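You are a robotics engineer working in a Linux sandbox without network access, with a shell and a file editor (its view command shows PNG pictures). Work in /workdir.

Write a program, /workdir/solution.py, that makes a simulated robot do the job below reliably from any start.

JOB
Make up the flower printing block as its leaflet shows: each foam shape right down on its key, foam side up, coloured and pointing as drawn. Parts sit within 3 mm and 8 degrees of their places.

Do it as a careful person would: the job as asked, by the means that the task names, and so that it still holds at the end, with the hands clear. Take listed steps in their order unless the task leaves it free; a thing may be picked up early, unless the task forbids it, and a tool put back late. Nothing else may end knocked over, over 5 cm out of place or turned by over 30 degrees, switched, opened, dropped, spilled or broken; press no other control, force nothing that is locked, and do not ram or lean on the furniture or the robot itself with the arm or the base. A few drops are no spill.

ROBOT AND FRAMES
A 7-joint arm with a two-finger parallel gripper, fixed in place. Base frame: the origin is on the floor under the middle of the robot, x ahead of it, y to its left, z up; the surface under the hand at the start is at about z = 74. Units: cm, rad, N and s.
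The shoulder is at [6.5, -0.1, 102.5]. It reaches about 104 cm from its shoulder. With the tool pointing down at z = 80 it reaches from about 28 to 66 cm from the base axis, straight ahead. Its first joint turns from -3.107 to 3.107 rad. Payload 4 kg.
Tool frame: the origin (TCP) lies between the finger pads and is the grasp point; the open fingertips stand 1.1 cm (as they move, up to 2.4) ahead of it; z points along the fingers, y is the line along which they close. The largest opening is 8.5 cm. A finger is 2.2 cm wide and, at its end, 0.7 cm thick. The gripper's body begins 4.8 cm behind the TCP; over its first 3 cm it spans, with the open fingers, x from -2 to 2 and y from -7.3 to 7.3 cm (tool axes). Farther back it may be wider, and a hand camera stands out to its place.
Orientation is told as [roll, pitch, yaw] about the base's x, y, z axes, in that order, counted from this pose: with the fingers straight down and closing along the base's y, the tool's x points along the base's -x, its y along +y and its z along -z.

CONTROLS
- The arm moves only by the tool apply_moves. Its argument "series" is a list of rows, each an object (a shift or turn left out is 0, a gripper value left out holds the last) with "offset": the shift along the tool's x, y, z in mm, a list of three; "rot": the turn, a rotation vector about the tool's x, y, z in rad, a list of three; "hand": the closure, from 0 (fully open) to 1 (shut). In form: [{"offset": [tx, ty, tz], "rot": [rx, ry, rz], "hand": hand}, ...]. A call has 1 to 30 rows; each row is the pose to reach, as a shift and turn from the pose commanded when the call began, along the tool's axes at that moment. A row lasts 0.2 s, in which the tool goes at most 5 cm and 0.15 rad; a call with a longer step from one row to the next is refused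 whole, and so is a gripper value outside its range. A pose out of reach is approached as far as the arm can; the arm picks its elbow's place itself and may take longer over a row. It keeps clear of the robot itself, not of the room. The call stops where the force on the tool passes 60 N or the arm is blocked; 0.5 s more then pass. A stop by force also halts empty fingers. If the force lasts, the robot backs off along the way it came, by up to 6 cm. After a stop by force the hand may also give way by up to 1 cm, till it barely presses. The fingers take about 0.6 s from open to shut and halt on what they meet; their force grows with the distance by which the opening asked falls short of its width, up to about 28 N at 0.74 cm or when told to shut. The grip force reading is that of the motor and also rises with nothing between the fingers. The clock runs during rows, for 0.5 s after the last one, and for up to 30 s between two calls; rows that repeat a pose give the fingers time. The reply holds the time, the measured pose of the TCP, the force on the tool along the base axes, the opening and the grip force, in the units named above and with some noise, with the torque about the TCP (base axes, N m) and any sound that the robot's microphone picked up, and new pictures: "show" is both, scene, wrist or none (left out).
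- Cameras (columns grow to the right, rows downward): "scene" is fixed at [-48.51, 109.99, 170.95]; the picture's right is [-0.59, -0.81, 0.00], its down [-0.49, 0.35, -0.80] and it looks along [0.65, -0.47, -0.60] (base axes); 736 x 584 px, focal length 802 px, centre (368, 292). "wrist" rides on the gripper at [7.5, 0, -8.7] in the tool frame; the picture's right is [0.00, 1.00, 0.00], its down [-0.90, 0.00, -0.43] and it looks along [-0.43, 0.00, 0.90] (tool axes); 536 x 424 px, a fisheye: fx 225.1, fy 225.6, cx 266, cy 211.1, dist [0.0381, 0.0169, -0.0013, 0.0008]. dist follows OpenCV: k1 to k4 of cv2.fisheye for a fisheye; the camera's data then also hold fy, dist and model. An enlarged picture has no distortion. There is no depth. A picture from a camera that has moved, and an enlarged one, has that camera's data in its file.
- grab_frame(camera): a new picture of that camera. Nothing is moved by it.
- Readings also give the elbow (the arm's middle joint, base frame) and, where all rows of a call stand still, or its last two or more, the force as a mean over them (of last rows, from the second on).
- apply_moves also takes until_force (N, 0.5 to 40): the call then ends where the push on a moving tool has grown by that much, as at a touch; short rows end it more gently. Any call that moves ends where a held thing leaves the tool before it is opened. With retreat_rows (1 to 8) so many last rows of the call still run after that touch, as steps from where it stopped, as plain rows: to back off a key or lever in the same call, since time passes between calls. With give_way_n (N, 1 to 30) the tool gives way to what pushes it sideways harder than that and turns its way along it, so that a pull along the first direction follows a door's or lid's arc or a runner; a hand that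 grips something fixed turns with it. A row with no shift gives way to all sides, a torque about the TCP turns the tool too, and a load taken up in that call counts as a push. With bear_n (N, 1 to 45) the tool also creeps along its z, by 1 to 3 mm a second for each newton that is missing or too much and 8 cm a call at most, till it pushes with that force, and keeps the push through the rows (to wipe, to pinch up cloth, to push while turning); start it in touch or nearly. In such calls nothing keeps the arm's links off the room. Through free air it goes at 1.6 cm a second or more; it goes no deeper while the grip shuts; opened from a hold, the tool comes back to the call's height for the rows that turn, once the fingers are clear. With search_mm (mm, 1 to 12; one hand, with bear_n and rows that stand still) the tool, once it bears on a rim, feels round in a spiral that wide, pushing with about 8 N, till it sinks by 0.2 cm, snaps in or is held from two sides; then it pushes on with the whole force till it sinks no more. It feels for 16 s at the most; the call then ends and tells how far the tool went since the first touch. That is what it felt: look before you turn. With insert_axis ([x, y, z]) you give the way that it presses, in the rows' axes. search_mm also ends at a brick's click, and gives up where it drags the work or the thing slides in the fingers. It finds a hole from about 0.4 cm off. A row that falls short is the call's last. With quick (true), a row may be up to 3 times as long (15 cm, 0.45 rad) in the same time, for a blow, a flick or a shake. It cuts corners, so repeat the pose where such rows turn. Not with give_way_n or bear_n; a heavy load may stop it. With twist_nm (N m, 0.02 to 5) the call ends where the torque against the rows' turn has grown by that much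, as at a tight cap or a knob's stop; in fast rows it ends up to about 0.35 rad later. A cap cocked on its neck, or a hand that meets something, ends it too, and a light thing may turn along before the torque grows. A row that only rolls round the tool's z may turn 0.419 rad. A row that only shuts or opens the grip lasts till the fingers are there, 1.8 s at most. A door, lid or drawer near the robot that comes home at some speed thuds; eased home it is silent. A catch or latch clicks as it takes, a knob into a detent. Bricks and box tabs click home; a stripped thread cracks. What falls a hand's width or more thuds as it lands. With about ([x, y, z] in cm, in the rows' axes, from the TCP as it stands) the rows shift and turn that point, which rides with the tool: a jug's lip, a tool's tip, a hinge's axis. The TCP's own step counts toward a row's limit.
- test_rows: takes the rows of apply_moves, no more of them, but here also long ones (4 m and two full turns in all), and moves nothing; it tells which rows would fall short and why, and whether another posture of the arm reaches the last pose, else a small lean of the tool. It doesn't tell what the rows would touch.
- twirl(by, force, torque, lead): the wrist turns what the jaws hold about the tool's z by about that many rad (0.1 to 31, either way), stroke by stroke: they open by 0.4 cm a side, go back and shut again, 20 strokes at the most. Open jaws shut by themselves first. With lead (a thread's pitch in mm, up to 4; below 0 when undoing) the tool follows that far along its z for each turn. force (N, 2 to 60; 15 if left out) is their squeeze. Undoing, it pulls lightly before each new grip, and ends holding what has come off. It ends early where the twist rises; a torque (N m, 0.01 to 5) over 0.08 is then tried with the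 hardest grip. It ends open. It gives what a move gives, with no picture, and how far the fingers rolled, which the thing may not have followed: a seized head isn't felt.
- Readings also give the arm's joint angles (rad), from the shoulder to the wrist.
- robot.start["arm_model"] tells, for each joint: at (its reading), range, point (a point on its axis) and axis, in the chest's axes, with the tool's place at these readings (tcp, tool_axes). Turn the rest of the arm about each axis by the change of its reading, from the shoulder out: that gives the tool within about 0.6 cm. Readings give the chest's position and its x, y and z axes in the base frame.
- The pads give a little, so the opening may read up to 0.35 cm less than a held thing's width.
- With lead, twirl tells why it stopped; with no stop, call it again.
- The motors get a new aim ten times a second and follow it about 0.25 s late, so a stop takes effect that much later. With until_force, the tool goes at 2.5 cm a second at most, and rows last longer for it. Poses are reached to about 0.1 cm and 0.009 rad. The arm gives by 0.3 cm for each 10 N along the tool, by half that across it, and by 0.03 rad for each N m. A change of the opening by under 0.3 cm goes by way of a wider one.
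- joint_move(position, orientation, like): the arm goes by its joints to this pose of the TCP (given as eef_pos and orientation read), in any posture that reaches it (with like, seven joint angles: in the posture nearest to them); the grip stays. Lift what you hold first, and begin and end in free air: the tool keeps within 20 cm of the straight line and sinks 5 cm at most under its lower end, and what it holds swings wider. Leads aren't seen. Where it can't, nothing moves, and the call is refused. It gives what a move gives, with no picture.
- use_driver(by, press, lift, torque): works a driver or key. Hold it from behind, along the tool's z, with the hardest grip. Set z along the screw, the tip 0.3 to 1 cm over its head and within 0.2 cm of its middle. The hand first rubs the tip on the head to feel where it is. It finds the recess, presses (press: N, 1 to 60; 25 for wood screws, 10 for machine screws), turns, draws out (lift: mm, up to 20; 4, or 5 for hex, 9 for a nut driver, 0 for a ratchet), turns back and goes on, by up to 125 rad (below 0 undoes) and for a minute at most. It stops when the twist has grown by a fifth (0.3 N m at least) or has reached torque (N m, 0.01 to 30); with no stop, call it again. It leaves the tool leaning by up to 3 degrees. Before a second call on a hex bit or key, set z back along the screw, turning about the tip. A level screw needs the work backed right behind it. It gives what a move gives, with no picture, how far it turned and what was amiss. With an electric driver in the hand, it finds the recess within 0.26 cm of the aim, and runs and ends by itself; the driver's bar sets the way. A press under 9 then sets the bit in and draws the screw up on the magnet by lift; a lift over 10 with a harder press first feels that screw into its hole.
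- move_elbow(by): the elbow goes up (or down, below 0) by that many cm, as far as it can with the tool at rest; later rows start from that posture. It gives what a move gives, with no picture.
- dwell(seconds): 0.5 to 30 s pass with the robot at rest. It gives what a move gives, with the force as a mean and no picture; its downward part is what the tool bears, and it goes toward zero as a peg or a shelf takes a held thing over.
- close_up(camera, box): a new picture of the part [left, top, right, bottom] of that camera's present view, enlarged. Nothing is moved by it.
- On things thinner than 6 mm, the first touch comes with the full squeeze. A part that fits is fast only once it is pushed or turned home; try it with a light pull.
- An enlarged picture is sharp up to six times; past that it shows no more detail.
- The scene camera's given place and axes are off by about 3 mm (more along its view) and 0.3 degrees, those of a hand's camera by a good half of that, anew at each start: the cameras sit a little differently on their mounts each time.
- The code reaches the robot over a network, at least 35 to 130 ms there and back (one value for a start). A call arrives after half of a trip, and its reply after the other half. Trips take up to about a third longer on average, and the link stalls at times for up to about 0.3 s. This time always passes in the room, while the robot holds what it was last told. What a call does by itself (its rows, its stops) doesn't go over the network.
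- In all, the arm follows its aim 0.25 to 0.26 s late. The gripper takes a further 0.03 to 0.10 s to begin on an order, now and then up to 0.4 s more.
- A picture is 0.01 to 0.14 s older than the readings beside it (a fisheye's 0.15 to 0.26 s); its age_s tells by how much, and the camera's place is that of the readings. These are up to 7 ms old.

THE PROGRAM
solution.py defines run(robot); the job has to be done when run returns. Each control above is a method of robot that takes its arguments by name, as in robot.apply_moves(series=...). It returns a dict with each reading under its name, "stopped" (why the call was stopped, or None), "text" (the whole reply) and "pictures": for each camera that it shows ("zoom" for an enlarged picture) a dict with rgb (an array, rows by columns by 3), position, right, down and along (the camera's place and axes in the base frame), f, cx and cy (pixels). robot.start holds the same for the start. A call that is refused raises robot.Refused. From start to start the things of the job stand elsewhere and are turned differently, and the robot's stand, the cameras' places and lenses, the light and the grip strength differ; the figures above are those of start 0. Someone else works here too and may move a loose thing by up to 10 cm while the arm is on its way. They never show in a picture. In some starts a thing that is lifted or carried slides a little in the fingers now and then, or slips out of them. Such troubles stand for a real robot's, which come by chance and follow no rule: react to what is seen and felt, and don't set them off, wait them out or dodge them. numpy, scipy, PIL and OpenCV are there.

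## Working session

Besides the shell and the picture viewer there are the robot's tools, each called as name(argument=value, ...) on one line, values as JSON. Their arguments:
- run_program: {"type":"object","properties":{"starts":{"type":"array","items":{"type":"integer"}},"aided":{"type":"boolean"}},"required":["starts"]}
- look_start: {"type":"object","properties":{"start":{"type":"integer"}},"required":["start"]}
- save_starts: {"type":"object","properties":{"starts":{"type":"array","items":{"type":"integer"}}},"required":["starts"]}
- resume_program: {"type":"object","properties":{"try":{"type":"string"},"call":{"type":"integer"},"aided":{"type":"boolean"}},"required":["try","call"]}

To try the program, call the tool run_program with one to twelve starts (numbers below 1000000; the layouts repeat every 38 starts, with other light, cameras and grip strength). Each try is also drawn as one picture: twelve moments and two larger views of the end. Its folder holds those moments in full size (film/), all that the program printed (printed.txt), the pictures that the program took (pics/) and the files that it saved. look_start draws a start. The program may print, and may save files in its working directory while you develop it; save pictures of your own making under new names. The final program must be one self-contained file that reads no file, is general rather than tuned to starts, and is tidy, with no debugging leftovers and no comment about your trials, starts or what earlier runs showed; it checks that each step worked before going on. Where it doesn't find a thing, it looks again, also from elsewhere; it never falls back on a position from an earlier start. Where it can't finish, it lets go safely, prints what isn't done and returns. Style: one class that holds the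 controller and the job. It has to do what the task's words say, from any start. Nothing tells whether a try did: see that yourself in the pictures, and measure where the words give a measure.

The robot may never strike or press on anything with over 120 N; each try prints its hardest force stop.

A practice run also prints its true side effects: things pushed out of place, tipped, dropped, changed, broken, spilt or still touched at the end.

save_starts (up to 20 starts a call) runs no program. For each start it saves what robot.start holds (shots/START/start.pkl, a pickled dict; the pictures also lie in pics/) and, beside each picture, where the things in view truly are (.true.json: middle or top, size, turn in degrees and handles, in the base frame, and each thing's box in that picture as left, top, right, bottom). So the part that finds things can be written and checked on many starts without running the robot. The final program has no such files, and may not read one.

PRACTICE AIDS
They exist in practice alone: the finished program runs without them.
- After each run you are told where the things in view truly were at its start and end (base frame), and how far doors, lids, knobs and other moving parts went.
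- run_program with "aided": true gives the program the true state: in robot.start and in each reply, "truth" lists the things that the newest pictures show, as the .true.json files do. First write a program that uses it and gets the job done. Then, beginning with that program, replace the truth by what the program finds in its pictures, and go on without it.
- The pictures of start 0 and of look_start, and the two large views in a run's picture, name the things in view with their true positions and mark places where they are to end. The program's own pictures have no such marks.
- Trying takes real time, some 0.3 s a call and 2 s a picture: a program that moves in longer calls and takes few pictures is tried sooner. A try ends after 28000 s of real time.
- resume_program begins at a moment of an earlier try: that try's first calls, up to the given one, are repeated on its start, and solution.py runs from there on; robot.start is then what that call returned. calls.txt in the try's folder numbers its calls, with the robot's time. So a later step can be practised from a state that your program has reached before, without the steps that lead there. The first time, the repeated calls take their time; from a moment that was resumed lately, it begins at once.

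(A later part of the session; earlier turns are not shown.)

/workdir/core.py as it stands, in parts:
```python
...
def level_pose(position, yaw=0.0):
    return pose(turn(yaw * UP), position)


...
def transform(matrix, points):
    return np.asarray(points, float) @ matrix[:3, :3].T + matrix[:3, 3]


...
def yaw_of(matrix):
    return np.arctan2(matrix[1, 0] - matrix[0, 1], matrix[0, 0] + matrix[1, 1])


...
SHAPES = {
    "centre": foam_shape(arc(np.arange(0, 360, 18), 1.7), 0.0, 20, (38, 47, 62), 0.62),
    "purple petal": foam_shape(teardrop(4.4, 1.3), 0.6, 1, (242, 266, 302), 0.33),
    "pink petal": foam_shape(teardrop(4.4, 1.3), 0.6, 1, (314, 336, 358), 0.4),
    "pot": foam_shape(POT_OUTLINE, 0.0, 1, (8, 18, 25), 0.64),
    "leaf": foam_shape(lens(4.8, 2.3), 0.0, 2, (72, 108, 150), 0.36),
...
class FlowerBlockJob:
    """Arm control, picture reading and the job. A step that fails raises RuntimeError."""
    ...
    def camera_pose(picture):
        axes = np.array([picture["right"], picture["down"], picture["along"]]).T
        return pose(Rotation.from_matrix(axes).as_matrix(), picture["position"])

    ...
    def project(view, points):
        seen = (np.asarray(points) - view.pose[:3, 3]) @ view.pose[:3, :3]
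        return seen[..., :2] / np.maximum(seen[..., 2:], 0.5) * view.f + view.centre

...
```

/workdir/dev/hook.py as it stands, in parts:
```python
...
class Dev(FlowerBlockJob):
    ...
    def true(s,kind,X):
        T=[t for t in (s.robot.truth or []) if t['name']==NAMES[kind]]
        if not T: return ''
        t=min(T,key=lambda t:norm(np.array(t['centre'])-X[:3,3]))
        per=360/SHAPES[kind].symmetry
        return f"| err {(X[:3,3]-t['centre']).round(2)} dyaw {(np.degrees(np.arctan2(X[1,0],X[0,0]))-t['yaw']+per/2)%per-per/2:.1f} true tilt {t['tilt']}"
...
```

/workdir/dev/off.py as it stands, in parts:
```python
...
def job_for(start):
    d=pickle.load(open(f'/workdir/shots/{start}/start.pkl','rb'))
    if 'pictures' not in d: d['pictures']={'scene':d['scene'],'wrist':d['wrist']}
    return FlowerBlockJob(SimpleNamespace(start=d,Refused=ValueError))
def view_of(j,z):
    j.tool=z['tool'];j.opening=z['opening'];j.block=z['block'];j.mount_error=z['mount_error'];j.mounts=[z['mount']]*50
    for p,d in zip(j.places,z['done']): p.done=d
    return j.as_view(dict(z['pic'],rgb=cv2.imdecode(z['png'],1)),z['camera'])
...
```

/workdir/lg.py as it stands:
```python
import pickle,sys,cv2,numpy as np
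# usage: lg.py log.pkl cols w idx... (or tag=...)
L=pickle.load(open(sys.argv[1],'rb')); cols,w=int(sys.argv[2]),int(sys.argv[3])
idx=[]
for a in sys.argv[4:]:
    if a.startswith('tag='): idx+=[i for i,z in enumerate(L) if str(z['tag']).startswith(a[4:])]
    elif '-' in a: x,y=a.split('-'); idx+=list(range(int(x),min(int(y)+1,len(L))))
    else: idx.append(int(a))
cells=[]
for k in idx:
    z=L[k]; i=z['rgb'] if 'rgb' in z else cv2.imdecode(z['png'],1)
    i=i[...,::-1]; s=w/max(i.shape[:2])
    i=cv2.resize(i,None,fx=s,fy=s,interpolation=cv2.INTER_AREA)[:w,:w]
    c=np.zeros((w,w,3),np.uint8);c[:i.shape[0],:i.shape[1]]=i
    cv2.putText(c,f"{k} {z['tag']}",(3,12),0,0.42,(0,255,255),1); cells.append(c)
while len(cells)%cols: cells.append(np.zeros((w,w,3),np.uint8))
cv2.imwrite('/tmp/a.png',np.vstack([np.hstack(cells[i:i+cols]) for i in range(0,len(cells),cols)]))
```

```bash
cd /workdir && grep -n "inspect pot" runs/022_start52/out.txt | head -3; awk '/inspect pot/{f=1} f' runs/022_start52/out.txt | head -24 | cut -c1-170; echo ......; grep -v "  check\|bare True" runs/022_start45/out.txt | sed -n 1,200p | awk '/inspect purple/{f=1} f' | head -50 | cut -c1-170
```

```text
62:[435s c300] inspect pot [12.8 -3.3 -1. ] tilt 0 flat True match 0.95 pic 93 
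68:[457s c318] inspect pot [19.  -2.5 -0.9] tilt 0 flat True match 0.99 pic 100 
73:[479s c336] inspect pot [19.1 -2.5 -0.9] tilt 0 flat True match 0.99 pic 104 
[435s c300] inspect pot [12.8 -3.3 -1. ] tilt 0 flat True match 0.95 pic 93 
[435s c300]   plan n35 cost 2.88 w 5.26 open 6.7 direct False lean 0 cpu 0.3
[439s c303]   confirm tilt 0 flat True match 0.94 
[445s c308]   hold True [ 0.01 -0.   -0.  ] [ 0.1 -0.4  0.1] pic 98 
[447s c310]   bare True [19.  -2.5] pic 99
[455s c316]   set down, lean 0
[457s c318] inspect pot [19.  -2.5 -0.9] tilt 0 flat True match 0.99 pic 100 
[457s c318]   plan n6 cost 2.20 w 3.40 open 4.8 direct False lean 0 cpu 0.1
[467s c326]   hold True [-0.01  0.   -0.  ] [ 0.2 -0.6  0.1] pic 102 
[469s c328]   bare True [19.  -2.5] pic 103
[477s c334]   set down, lean 1
[479s c336] inspect pot [19.1 -2.5 -0.9] tilt 0 flat True match 0.99 pic 104 
[479s c336]   plan n6 cost 2.02 w 3.40 open 4.8 direct False lean 0 cpu 0.1
[487s c344]   hold True [0.14 0.02 0.  ] [0.  0.1 0.1] pic 106 
[489s c346]   bare True [19.  -2.5] pic 107
[497s c352]   set down, lean 0
[499s c354] inspect pot [19.  -2.5 -0.9] tilt 0 flat True match 0.99 pic 108 
[499s c354]   plan n6 cost 2.02 w 3.40 open 4.8 direct False lean 0 cpu 0.1
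[507s c362]   hold True [-0.    0.01 -0.  ] [ 0.1 -0.6  0.1] pic 110 
[509s c364]   bare True [19.  -2.5] pic 111
[518s c370]   set down, lean 1
[521s c374] inspect pot [19.1 -2.5 -0.9] tilt 0 flat True match 0.99 pic 112 
[521s c374]   plan n6 cost 2.03 w 3.40 open 4.8 direct False lean 0 cpu 0.1
[529s c382]   hold True [0.09 0.02 0.  ] [ 0.   0.3 -0.6] pic 115 
......
[92s c67] inspect purple petal [-28.1  -2.8  -0.9] tilt 0 flat True match 0.99 pic 28 
[108s c77]   hold True [0.14 0.01 0.  ] [-0.   0.6  0.4] pic 30 
[113s c79]   press gap 0.44 [ 0.03 -0.04] [-0.5 -1.   0. ]
   search: chest axes: [[1.0, 0.0, 0.0001], [0.0, 1.0, -0.0001], [-0.0001, 0.0001, 1.0]]
[130s c80]   SEARCH gap -0.17 [-0.09 -0.24] [1.5 4.1 6.4]
[141s c89]   block moved [ 0.1  -0.12] -0.08
[148s c95] inspect purple petal [ -0.8 -17.6  -1.9] tilt 0 flat True match 0.95 pic 34 
[148s c95]   plan n8 cost 3.36 w 4.38 open 5.8 direct False lean 16 cpu 1.1
[159s c103]   hold True [-0.05 -0.   -0.  ] [-0.1 -0.6 -0.2] pic 38 
[169s c111]   set down, lean 15
[175s c117] inspect purple petal [-16.9   2.5  -1. ] tilt 0 flat True match 0.98 pic 40 
[192s c126]   hold True [0.03 0.02 0.  ] [ 0.   0.4 -0.1] pic 44 
[197s c128]   press gap -0.02 [ 0.02 -0.01] [-1.3  0.1  4.8]
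[216s c143] inspect purple petal [ 15.5 -11.9  -1. ] tilt 0 flat True match 0.97 pic 48 
[216s c143]   plan n6 cost 2.44 w 2.56 open 4.0 direct False lean 8 cpu 0.1
[228s c151]   hold True [-0.    0.01  0.  ] [ 0.   0.3 -0.6] pic 52 
[237s c159]   set down, lean 8
[244s c165] inspect purple petal [17.  -7.7 -1.1] tilt 1 flat False match 0.98 pic 54 
[244s c165]   plan n17 cost 2.66 w 2.56 open 4.0 direct False lean 8 cpu 0.2
[247s c168]   confirm tilt 1 flat False match 0.98 
[253s c173]   hold True [-0.17  0.01  0.  ] [ 0.   0.3 -0.1] pic 58 
[263s c181]   set down, lean 8
[269s c187] inspect purple petal [17.  -7.4 -1. ] tilt 0 flat True match 0.96 pic 60 
[269s c187]   plan n6 cost 2.25 w 2.56 open 4.0 direct False lean 8 cpu 0.1
[278s c195]   hold True [0.   0.01 0.  ] [-0.1  0.1  0.2] pic 64 
[288s c203]   set down, lean 8
[294s c209] inspect purple petal [17.1 -7.5 -1. ] tilt 0 flat True match 0.96 pic 66 
[294s c209]   plan n6 cost 2.25 w 2.56 open 4.0 direct False lean 8 cpu 0.1
[303s c217]   hold True [-0.04  0.02  0.  ] [-0.1  0.1 -0.5] pic 70 
[313s c225]   set down, lean 8
[320s c231] inspect purple petal [16.9 -7.4 -1. ] tilt 0 flat True match 0.96 pic 72 
[320s c231]   plan n6 cost 2.25 w 2.56 open 4.0 direct False lean 8 cpu 0.1
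[329s c239]   hold True [-0.03  0.01  0.  ] [-0.1  0.2 -0.2] pic 76 
[339s c247]   set down, lean 8
[346s c253] inspect purple petal [17.  -7.4 -1. ] tilt 0 flat True match 0.96 pic 78 
[346s c253]   plan n6 cost 2.25 w 2.56 open 4.0 direct False lean 8 cpu 0.1
[355s c261]   hold True [-0.01  0.01  0.  ] [-0.1  0.3 -0.3] pic 82 
[365s c269]   set down, lean 8
[371s c275] inspect purple petal [17.  -7.6 -1.1] tilt 1 flat False match 0.98 pic 84 
[371s c275]   plan n17 cost 2.66 w 2.56 open 4.0 direct False lean 8 cpu 0.2
[380s c283]   hold True [0.03 0.01 0.  ] [-0.   0.3 -0.4] pic 88 
[390s c291]   set down, lean 8
[397s c297] inspect purple petal [17.  -7.6 -1. ] tilt 0 flat True match 0.93 pic 90 
[397s c297]   plan n6 cost 2.25 w 2.56 open 4.0 direct False lean 8 cpu 0.1
[400s c300]   confirm tilt 0 flat True match 0.94 
[406s c305]   hold True [-0.04  0.02 -0.  ] [-0.1 -0.1 -0.8] pic 94 
[416s c313]   set down, lean 8
[422s c319] inspect purple petal [17.1 -7.5 -1. ] tilt 0 flat True match 0.96 pic 96 
[422s c319]   plan n6 cost 2.24 w 2.56 open 4.0 direct False lean 8 cpu 0.1
[426s c322]   confirm tilt 0 flat True match 0.95 
```

```bash
cd /workdir && grep -B16 -A8 "NOT SEATED" runs/022_start39/out.txt | grep -v "search:" | cut -c1-130; echo; grep -B7 -A9 "NOT SEATED" runs/022_start51/out.txt | grep -v "search:"| cut -c1-130; python lg.py runs/022_start46/log.pkl 4 330 0-7; python - <<'E'
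import pickle,numpy as np
from core import *
L=pickle.load(open('/workdir/runs/022_start46/log.pkl','rb'))
for i,z in enumerate(L[:10]): print(i,z['n'],z['tag'],z['tool'][:3,3].round(1),None if z['block'] is None else (z['block'][:3,3].round(1),round(np.degrees(yaw_of(z['block'])))))
E
```

```text
[87s c61]   set down, lean 20
[94s c67] inspect centre [-18.9  -5.   -1. ] tilt 0 flat True match 0.97 pic 26 
[107s c76]   hold True [-0.04  0.   -0.  ] [-0.3 -0.3  0.2] pic 30 
[113s c78]   press gap 0.47 [0.11 0.03] [-0.2  0.   0.9]
[117s c80]   press gap 0.47 [-0.02 -0.02] [ 0.2 -0.3  1.2]
[121s c82]   press gap 0.46 [-0.04  0.07] [ 1.  -0.5  0. ]
[125s c84]   press gap 0.45 [ 0.08 -0.12] [0.7 0.2 1.5]
[129s c86]   press gap 0.45 [0.01 0.15] [ 0.7  0.5 -0.3]
[133s c88]   press gap 0.47 [-0.07 -0.04] [ 0.1 -0.6  0.8]
[138s c90]   press gap 0.49 [-0.05 -0.03] [-0.2  0.3  1.2]
[142s c92]   press gap 0.49 [-0.01 -0.03] [-0.1 -0.5  1.3]
[146s c94]   press gap 0.48 [0.03 0.01] [0.2 0.  1.6]
[150s c96]   press gap 0.48 [-0.03  0.02] [-0.1 -0.4  0.9]
[157s c98]   press gap 0.43 [0.03 0.  ] [0.3 0.  1.4]
[174s c99]   SEARCH gap 0.35 [-0.02  0.13] [ 2.  -5.   9.2]
[175s c100]   NOT SEATED centre
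[177s c102]   bare True [-17.   -2.5] pic 31
[186s c108]   set down, lean 0
[191s c112] inspect centre [-17.2  -2.5  -1. ] tilt 0 flat True match 0.98 pic 33 
[202s c121]   hold True [0.02 0.01 0.  ] [ 0.  -0.   0.2] pic 35 
[207s c123]   press gap 0.55 [ 0.07 -0.05] [-0.2 -0.7  0.4]
[211s c125]   press gap -0.02 [0.01 0.06] [-0.4 -0.6  1.5]
[223s c134]   check centre [0.007, 0.015, -0.055, -0.003, 0.01] pic 36
[231s c140] inspect purple petal [21.5 15.6 -1. ] tilt 0 flat True match 0.97 pic 39 

[664s c450]   check pot [0.032, 0.007, -0.098, -0.005, 0.016] pic 133
[664s c450]   check leaf [-0.0, 0.018, -0.027, -0.003, 0.023] pic 133
[664s c450]   check leaf [0.008, -0.009, -0.054, -0.014, 0.015] pic 133
[664s c450]   check stem [-0.026, -0.0, -0.047, 0.008, 0.014] pic 133
[671s c456] inspect raindrop [12.7  7.9 -0.9] tilt 0 flat True match 0.97 pic 136 
[671s c456]   plan n22 cost 1.28 w 2.17 open 3.6 direct True lean 0 cpu 0.2
[687s c465]   hold True [0.19 0.01 0.  ] [-0.   0.6 -0.7] pic 140 
[687s c465]   NOT SEATED raindrop
[690s c467]   bare True [-17. -10.] pic 141
[698s c473]   set down, lean 0
[708s c481] inspect raindrop [-16.9 -10.   -1. ] tilt 0 flat True match 0.96 pic 143 
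[719s c490]   hold True [0.08 0.01 0.  ] [-0.   0.  -0.4] pic 147 
[725s c492]   press gap -0.04 [ 0.02 -0.02] [0.7 0.  3.2]
[736s c501]   check raindrop [0.032, 0.056, -0.052, -0.01, 0.012] pic 148
[751s c513] survey (0,) cent [33, -3] 2.0; cent [40, 5] 2.3; cent [44, -13] 2.8; rain [-32, -9] 2.3
[759s c519] inspect raindrop [-31.5  -9.2  -1.7] tilt 89 flat False match 0.95 pic 157 
[759s c519]   plan n26 cost 2.89 w 1.30 open 2.7 direct False lean 1 cpu 0.3
0 1 block_guesses  [ 42.2  14.8 102.5] None
1 3 find_block  [ 36.3  43.8 103.9] (array([33. , 42. , 76.5]), 135)
2 5 find_block  [36.6 76.2 98.2] (array([38. , 92.5, 76.5]), 162)
3 8 block_guesses  [ 13.2  41.2 110.4] (array([38. , 92.5, 76.5]), 162)
4 11 block_guesses  [ 38.1  27.2 110.5] (array([38. , 92.5, 76.5]), 162)
5 14 block_guesses  [ 4.790e+01 -1.000e-01  1.106e+02] (array([38. , 92.5, 76.5]), 162)
6 17 block_guesses  [ 37.9 -26.9 110.5] (array([38. , 92.5, 76.5]), 162)
7 19 find_block  [ 35.2  38.8 103.8] (array([33. , 42. , 76.5]), 135)
8 22 find_block  [  5.2 -16.2  98.8] (array([  9.5, -17. ,  76.5]), 0)
9 23 block_guesses  [  5.2 -16.2  98.8] (array([  63.5, -110. ,   76.5]), 90)
```

View /tmp/a.png

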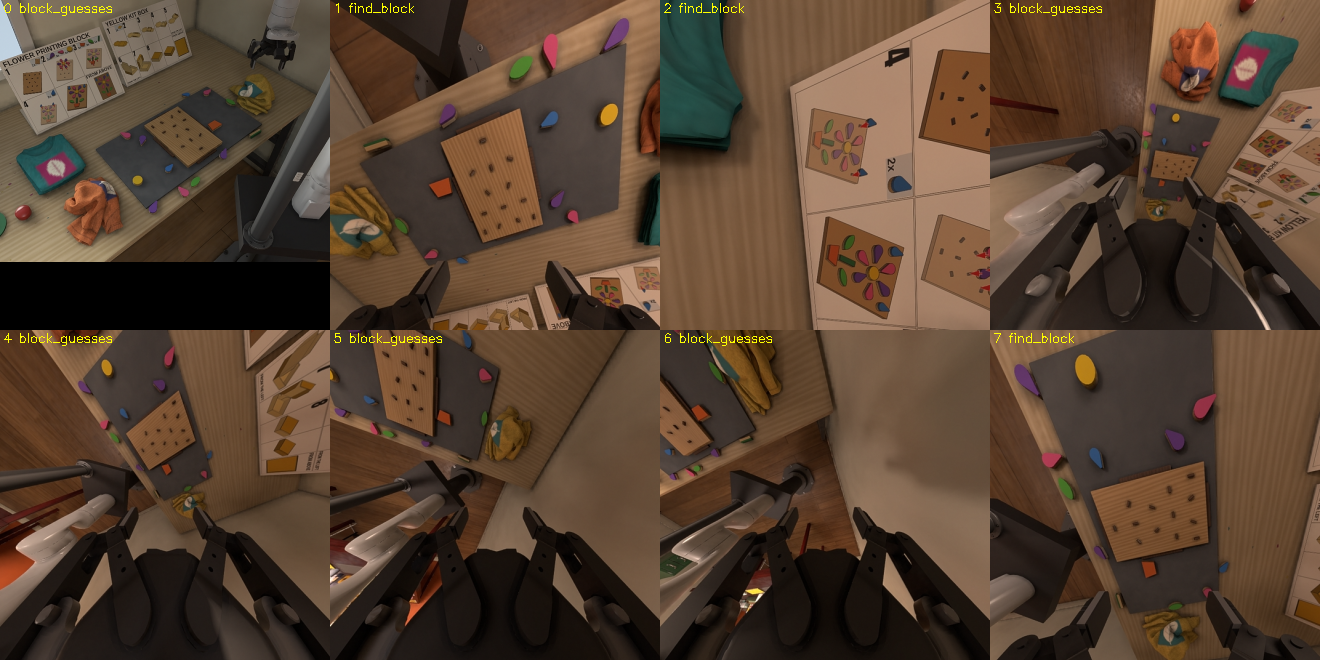

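save_starts(starts=[46,38,41,42,43,44,47,48,49,50,53,54,55,56,57,58,59,60,61,62])

```text
shots/46: start.pkl, pics/000_scene.true.json, pics/000_wrist.true.json
shots/38: start.pkl, pics/000_scene.true.json, pics/000_wrist.true.json
shots/41: start.pkl, pics/000_scene.true.json, pics/000_wrist.true.json
shots/42: start.pkl, pics/000_scene.true.json, pics/000_wrist.true.json
shots/43: start.pkl, pics/000_scene.true.json, pics/000_wrist.true.json
shots/44: start.pkl, pics/000_scene.true.json, pics/000_wrist.true.json
shots/47: start.pkl, pics/000_scene.true.json, pics/000_wrist.true.json
shots/48: start.pkl, pics/000_scene.true.json, pics/000_wrist.true.json
shots/49: start.pkl, pics/000_scene.true.json, pics/000_wrist.true.json
shots/50: start.pkl, pics/000_scene.true.json, pics/000_wrist.true.json
shots/53: start.pkl, pics/000_scene.true.json, pics/000_wrist.true.json
shots/54: start.pkl, pics/000_scene.true.json, pics/000_wrist.true.json
shots/55: start.pkl, pics/000_scene.true.json, pics/000_wrist.true.json
shots/56: start.pkl, pics/000_scene.true.json, pics/000_wrist.true.json
shots/57: start.pkl, pics/000_scene.true.json, pics/000_wrist.true.json
shots/58: start.pkl, pics/000_scene.true.json, pics/000_wrist.true.json
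shots/59: start.pkl, pics/000_scene.true.json, pics/000_wrist.true.json
shots/60: start.pkl, pics/000_scene.true.json, pics/000_wrist.true.json
shots/61: start.pkl, pics/000_scene.true.json, pics/000_wrist.true.json
shots/62: start.pkl, pics/000_scene.true.json, pics/000_wrist.true.json
```

save_starts(starts=[76,77,78,79,80,81,82,83,84,85,86,87,88,89,90,91,92,93,94,95])

```text
shots/76: start.pkl, pics/000_scene.true.json, pics/000_wrist.true.json
shots/77: start.pkl, pics/000_scene.true.json, pics/000_wrist.true.json
shots/78: start.pkl, pics/000_scene.true.json, pics/000_wrist.true.json
shots/79: start.pkl, pics/000_scene.true.json, pics/000_wrist.true.json
shots/80: start.pkl, pics/000_scene.true.json, pics/000_wrist.true.json
shots/81: start.pkl, pics/000_scene.true.json, pics/000_wrist.true.json
shots/82: start.pkl, pics/000_scene.true.json, pics/000_wrist.true.json
shots/83: start.pkl, pics/000_scene.true.json, pics/000_wrist.true.json
shots/84: start.pkl, pics/000_scene.true.json, pics/000_wrist.true.json
shots/85: start.pkl, pics/000_scene.true.json, pics/000_wrist.true.json
shots/86: start.pkl, pics/000_scene.true.json, pics/000_wrist.true.json
shots/87: start.pkl, pics/000_scene.true.json, pics/000_wrist.true.json
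shots/88: start.pkl, pics/000_scene.true.json, pics/000_wrist.true.json
shots/89: start.pkl, pics/000_scene.true.json, pics/000_wrist.true.json
shots/90: start.pkl, pics/000_scene.true.json, pics/000_wrist.true.json
shots/91: start.pkl, pics/000_scene.true.json, pics/000_wrist.true.json
shots/92: start.pkl, pics/000_scene.true.json, pics/000_wrist.true.json
shots/93: start.pkl, pics/000_scene.true.json, pics/000_wrist.true.json
shots/94: start.pkl, pics/000_scene.true.json, pics/000_wrist.true.json
shots/95: start.pkl, pics/000_scene.true.json, pics/000_wrist.true.json
```

save_starts(starts=[114,115,116,117,118,119,120,121,122,123,124,125,126,127,128,129,130,131,132,133])

```text
shots/114: start.pkl, pics/000_scene.true.json, pics/000_wrist.true.json
shots/115: start.pkl, pics/000_scene.true.json, pics/000_wrist.true.json
shots/116: start.pkl, pics/000_scene.true.json, pics/000_wrist.true.json
shots/117: start.pkl, pics/000_scene.true.json, pics/000_wrist.true.json
shots/118: start.pkl, pics/000_scene.true.json, pics/000_wrist.true.json
shots/119: start.pkl, pics/000_scene.true.json, pics/000_wrist.true.json
shots/120: start.pkl, pics/000_scene.true.json, pics/000_wrist.true.json
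shots/121: start.pkl, pics/000_scene.true.json, pics/000_wrist.true.json
shots/122: start.pkl, pics/000_scene.true.json, pics/000_wrist.true.json
shots/123: start.pkl, pics/000_scene.true.json, pics/000_wrist.true.json
shots/124: start.pkl, pics/000_scene.true.json, pics/000_wrist.true.json
shots/125: start.pkl, pics/000_scene.true.json, pics/000_wrist.true.json
shots/126: start.pkl, pics/000_scene.true.json, pics/000_wrist.true.json
shots/127: start.pkl, pics/000_scene.true.json, pics/000_wrist.true.json
shots/128: start.pkl, pics/000_scene.true.json, pics/000_wrist.true.json
shots/129: start.pkl, pics/000_scene.true.json, pics/000_wrist.true.json
shots/130: start.pkl, pics/000_scene.true.json, pics/000_wrist.true.json
shots/131: start.pkl, pics/000_scene.true.json, pics/000_wrist.true.json
shots/132: start.pkl, pics/000_scene.true.json, pics/000_wrist.true.json
shots/133: start.pkl, pics/000_scene.true.json, pics/000_wrist.true.json
```

```bash
cd /workdir && ls shots | wc -l; ls shots/46 shots/46/pics; cat dev/off.py; python - <<'E'
import pickle
d=pickle.load(open('/workdir/shots/46/start.pkl','rb')); print({k:(v if k!='rgb' else v.shape) for k,v in d['pictures']['wrist'].items()})
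E
```

```text
88
shots/46:
pics
start.pkl

shots/46/pics:
000_scene.json
000_scene.png
000_scene.true.json
000_wrist.json
000_wrist.png
000_wrist.true.json
import sys,pickle; sys.path.insert(0,'/workdir')
from core import *
np.set_printoptions(suppress=True,linewidth=200)
def job_for(start):
    d=pickle.load(open(f'/workdir/shots/{start}/start.pkl','rb'))
    if 'pictures' not in d: d['pictures']={'scene':d['scene'],'wrist':d['wrist']}
    return FlowerBlockJob(SimpleNamespace(start=d,Refused=ValueError))
def view_of(j,z):
    j.tool=z['tool'];j.opening=z['opening'];j.block=z['block'];j.mount_error=z['mount_error'];j.mounts=[z['mount']]*50
    for p,d in zip(j.places,z['done']): p.done=d
    return j.as_view(dict(z['pic'],rgb=cv2.imdecode(z['png'],1)),z['camera'])
def draw(j,v,kind,T,col=(255,255,255),im=None):
    if im is None: im=(255*(v.rgb[...,::-1]/255.)**.6).astype(np.uint8).copy()
    a,b=j.foam_edges(SHAPES[kind],transform(inv(T),v.pose[:3,3]))
    for p,q in zip(j.project(v,transform(T,a)),j.project(v,transform(T,b))): cv2.line(im,tuple((p*16).astype(int).tolist()),tuple((q*16).astype(int).tolist()),col,1,cv2.LINE_AA,4)
    return im
{'position': array([ 34.71,  14.77, 111.18]), 'right': array([-5.e-04,  1.e+00, -8.e-04]), 'down': array([9.030e-01, 7.000e-04, 4.295e-01]), 'along': array([ 4.295e-01, -6.000e-04, -9.030e-01]), 'f': 225.1, 'cx': 266.0, 'cy': 211.1, 'fy': 225.6, 'dist': array([ 0.0381,  0.0169, -0.0013,  0.0008]), 'model': 'fisheye', 'age_s': 0.22, 'rgb': (424, 536, 3)}
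```

```bash
cd /workdir && cat > dev/cast.py <<'E'
import sys,json,glob,os; sys.path.insert(0,'/workdir/dev')
from off import *
NM={'flower centre':'centre','purple petal':'purple petal','pink petal':'pink petal','pot shape':'pot','leaf shape':'leaf','flower stem':'stem','raindrop shape':'raindrop'}
def truth(n):
    T=[]
    for f in glob.glob(f'/workdir/shots/{n}/pics/*.true.json'):
        d=json.load(open(f)); T+=d if isinstance(d,list) else d.get('things',d.get('truth',[]))
    return T
def proj(p,pts):
    C=FlowerBlockJob.camera_pose(p); s=transform(inv(C),pts)
    r=norm(s[:,:2],axis=1); a=np.arctan2(r,s[:,2])
    sp=a*np.polyval([*p['dist'][::-1],1],a*a) if 'dist' in p else np.tan(np.minimum(a,1.4))
    return p['f']*sp[:,None]*s[:,:2]/r[:,None]+[p['cx'],p['cy']],a
def col(p,pts,wrist):
    px,a=proj(p,pts); h,w=p['rgb'].shape[:2]
    ok=(px[:,0]>2)&(px[:,0]<w-2)&(px[:,1]>2)&(px[:,1]<(h-2 if not wrist else 240))&(a<.95)
    if ok.sum()<max(1,len(pts)//8): return np.full(3,np.nan)
    q=np.round(px[ok]).astype(int); return np.median(p['rgb'][q[:,1],q[:,0]],0).astype(float)
S=sorted(int(x) for x in os.listdir('/workdir/shots'))
def block_of(n):
    for m in S:
        if m%38==n%38:
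            B=[t for t in truth(m) if t['name']=='printing block']
            if B: return level_pose([*B[0]['centre'][:2],76.5],np.radians(B[0]['yaw']))
if __name__=='__main__':
    out={}
    for n in S:
        b=block_of(n)
        if b is None: continue
        d=pickle.load(open(f'/workdir/shots/{n}/start.pkl','rb'))
        for cam,p in d['pictures'].items():
            r={'board':col(p,transform(b,[(s*x,y,-1.6) for s in(1,-1) for x in np.arange(13,28,1.) for y in np.arange(-13,14,1.)]),cam=='wrist'),
               'block':col(p,transform(b,[(x,y,0) for x in np.arange(-7,8,1.) for y in np.arange(-11,12,1.)]),cam=='wrist')}
            for nm,k in NM.items():
                c=[col(p,np.array([t['centre']])+[[0,0,.65]],cam=='wrist') for t in truth(n) if t['name']==nm and t['tilt']<5]
                c=[x for x in c if np.isfinite(x[0])]; r[k]=np.median(c,0) if c else np.full(3,np.nan)
            out[n,cam]=r
    pickle.dump(out,open('/tmp/cast.pkl','wb'))
    for cam in('scene','wrist'):
        K=[k for k in out if k[1]==cam and np.isfinite(out[k]['board'][0])]
        B=np.array([out[k]['board'] for k in K]); W=np.array([out[k]['block'] for k in K])
        ch=lambda X:(X[:,0]-X[:,2])/(X[:,0]+X[:,2]+4)
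        pc=lambda x:np.nanpercentile(x,[0,5,25,50,75,95,100]).round(2)
        print(cam,len(K),'board G',pc(B[:,1]),'\n R/G',pc(B[:,0]/B[:,1]),'B/G',pc(B[:,2]/B[:,1]),'\n chroma board',pc(ch(B)),'block',pc(ch(W)),'diff',pc(ch(W)-ch(B)))
        o=np.argsort(ch(B)); print(' coldest',[(K[i][0],ch(B)[i].round(2).item()) for i in o[:6]],'warmest',[(K[i][0],ch(B)[i].round(2).item()) for i in o[-8:]])
        o=np.argsort(B[:,1]); print(' darkest',[(K[i][0],B[i,1].item()) for i in o[:6]],'brightest',[(K[i][0],B[i,1].item()) for i in o[-6:]])
E
python dev/cast.py
```

```text
scene 87 board G [33.  43.3 48.  52.5 58.  66.4 84. ] 
 R/G [0.9  0.94 0.97 1.   1.02 1.05 1.14] B/G [0.84 0.96 1.   1.04 1.06 1.09 1.14] 
 chroma board [-0.09 -0.07 -0.04 -0.01  0.01  0.03  0.09] block [0.15 0.22 0.27 0.29 0.31 0.34 0.35] diff [0.2  0.25 0.29 0.31 0.32 0.33 0.33]
 coldest [(124, -0.09), (121, -0.09), (14, -0.08), (122, -0.07), (58, -0.07), (11, -0.07)] warmest [(116, 0.03), (7, 0.03), (3, 0.03), (76, 0.03), (94, 0.03), (83, 0.04), (55, 0.06), (22, 0.09)]
 darkest [(44, 33.0), (0, 38.0), (6, 42.0), (48, 42.0), (20, 43.0), (124, 44.0)] brightest [(82, 65.0), (18, 67.0), (85, 67.0), (95, 71.0), (90, 79.0), (115, 84.0)]
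wrist 85 board G [41.  47.2 54.  60.  65.  81.6 85. ] 
 R/G [0.91 0.95 0.97 1.   1.03 1.1  1.19] B/G [0.88 0.98 1.02 1.05 1.07 1.13 1.16] 
 chroma board [-0.1  -0.08 -0.05 -0.03  0.    0.04  0.14] block [0.12 0.2  0.25 0.27 0.29 0.33 0.4 ] diff [0.19 0.21 0.27 0.29 0.31 0.34 0.35]
 coldest [(125, -0.1), (11, -0.1), (41, -0.09), (38, -0.08), (62, -0.08), (122, -0.08)] warmest [(48, 0.03), (14, 0.03), (90, 0.04), (83, 0.04), (131, 0.04), (58, 0.05), (22, 0.12), (46, 0.14)]
 darkest [(7, 41.0), (132, 44.0), (26, 46.0), (14, 47.0), (127, 47.0), (128, 48.0)] brightest [(53, 80.0), (115, 82.0), (76, 82.0), (89, 83.0), (41, 85.0), (90, 85.0)]
```

```bash
cd /workdir && python - <<'E'
import pickle,numpy as np,cv2
from core import SHAPES
np.set_printoptions(suppress=True,linewidth=200)
out=pickle.load(open('/tmp/cast.pkl','rb'))
def hsv(c): return cv2.cvtColor(np.float32(c)[None]/255,cv2.COLOR_RGB2HSV)[0]
for kind in ['block',*SHAPES]:
    R=[r for k,r in out.items() if k[1]=='wrist' and np.isfinite(r['board'][0]+r[kind][0])]
    C=np.array([r[kind] for r in R]); B=np.array([r['board'] for r in R])
    G=B[:,1:2]*[1,1,1.05]/B
    a,b=hsv(C),hsv(C*G); pc=lambda x,d:np.percentile(x,[3,10,50,90,97]).round(d)
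    print(f'{kind:13}',len(R),'raw H',pc(a[:,0],0),'S',pc(a[:,1],2),'| bal H',pc(b[:,0],0),'S',pc(b[:,1],2),SHAPES[kind].hues if kind in SHAPES else '',SHAPES[kind].saturation if kind in SHAPES else '')
E
python - <<'E'
import sys; sys.path.insert(0,'/workdir/dev')
from cast import *
L=pickle.load(open('/workdir/runs/022_start46/log.pkl','rb')); j=job_for(46); b=block_of(46)
for i in (1,3,4,7):
    v=view_of(j,L[i]); 
    for name,P in (('left',[(-x,y,-1.6) for x in np.arange(13,28,1.) for y in np.arange(-13,14,1.)]),('right',[(x,y,-1.6) for x in np.arange(13,28,1.) for y in np.arange(-13,14,1.)]),('block',[(x,y,0) for x in np.arange(-7,8,1.) for y in np.arange(-11,12,1.)])):
        px=j.project(v,transform(b,P)).T[::-1]
        c=np.array([np.nanmedian(map_coordinates(v.rgb[...,k].astype(float),px,order=0,cval=np.nan)) for k in range(3)]); print(i,name,c,(c/c[1]).round(2),end=' | ')
    print()
E
```

```text
block         74 raw H [27. 29. 31. 34. 35.] S [0.3  0.37 0.44 0.49 0.51] | bal H [27. 29. 31. 33. 39.] S [0.31 0.37 0.43 0.47 0.48]  
centre        45 raw H [42. 44. 47. 49. 49.] S [0.76 0.76 0.78 0.81 0.83] | bal H [44. 45. 46. 49. 52.] S [0.75 0.76 0.79 0.81 0.82] (38, 47, 62) 0.62
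purple petal  69 raw H [260. 261. 266. 272. 276.] S [0.52 0.53 0.55 0.57 0.57] | bal H [259. 262. 266. 269. 269.] S [0.53 0.53 0.55 0.57 0.57] (242, 266, 302) 0.33
pink petal    75 raw H [327. 331. 335. 340. 342.] S [0.54 0.57 0.59 0.61 0.62] | bal H [326. 331. 336. 338. 339.] S [0.52 0.57 0.59 0.6  0.61] (314, 336, 358) 0.4
pot           65 raw H [17. 17. 18. 19. 19.] S [0.73 0.74 0.77 0.8  0.8 ] | bal H [17. 17. 18. 19. 21.] S [0.74 0.75 0.76 0.78 0.79] (8, 18, 25) 0.64
leaf          71 raw H [102. 105. 109. 114. 115.] S [0.54 0.55 0.58 0.61 0.64] | bal H [106. 107. 109. 113. 115.] S [0.53 0.56 0.58 0.61 0.62] (72, 108, 150) 0.36
stem          30 raw H [116. 127. 135. 143. 144.] S [0.31 0.43 0.5  0.54 0.56] | bal H [119. 132. 135. 139. 141.] S [0.36 0.44 0.49 0.52 0.55] (80, 138, 178) 0.28
raindrop      56 raw H [213. 214. 216. 216. 217.] S [0.62 0.65 0.69 0.71 0.73] | bal H [214. 214. 215. 217. 218.] S [0.65 0.67 0.68 0.71 0.72] (195, 215, 232) 0.45
1 left [75. 64. 59.] [1.17 1.   0.92] | 1 right [62. 52. 46.] [1.19 1.   0.88] | 1 block [137.  91.  55.] [1.51 1.   0.6 ] | 
3 left [63. 53. 48.] [1.19 1.   0.91] | 3 right [50. 41. 36.] [1.22 1.   0.88] | 3 block [116.  76.  44.] [1.53 1.   0.58] | 
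4 left [65. 56. 51.] [1.16 1.   0.91] | 4 right [54. 45. 40.] [1.2  1.   0.89] | 4 block [121.  80.  49.] [1.51 1.   0.61] | 
7 left [65. 55. 50.] [1.18 1.   0.91] | 7 right [53. 44. 39.] [1.2  1.   0.89] | 7 block [118.  78.  46.] [1.51 1.   0.59] | 
```

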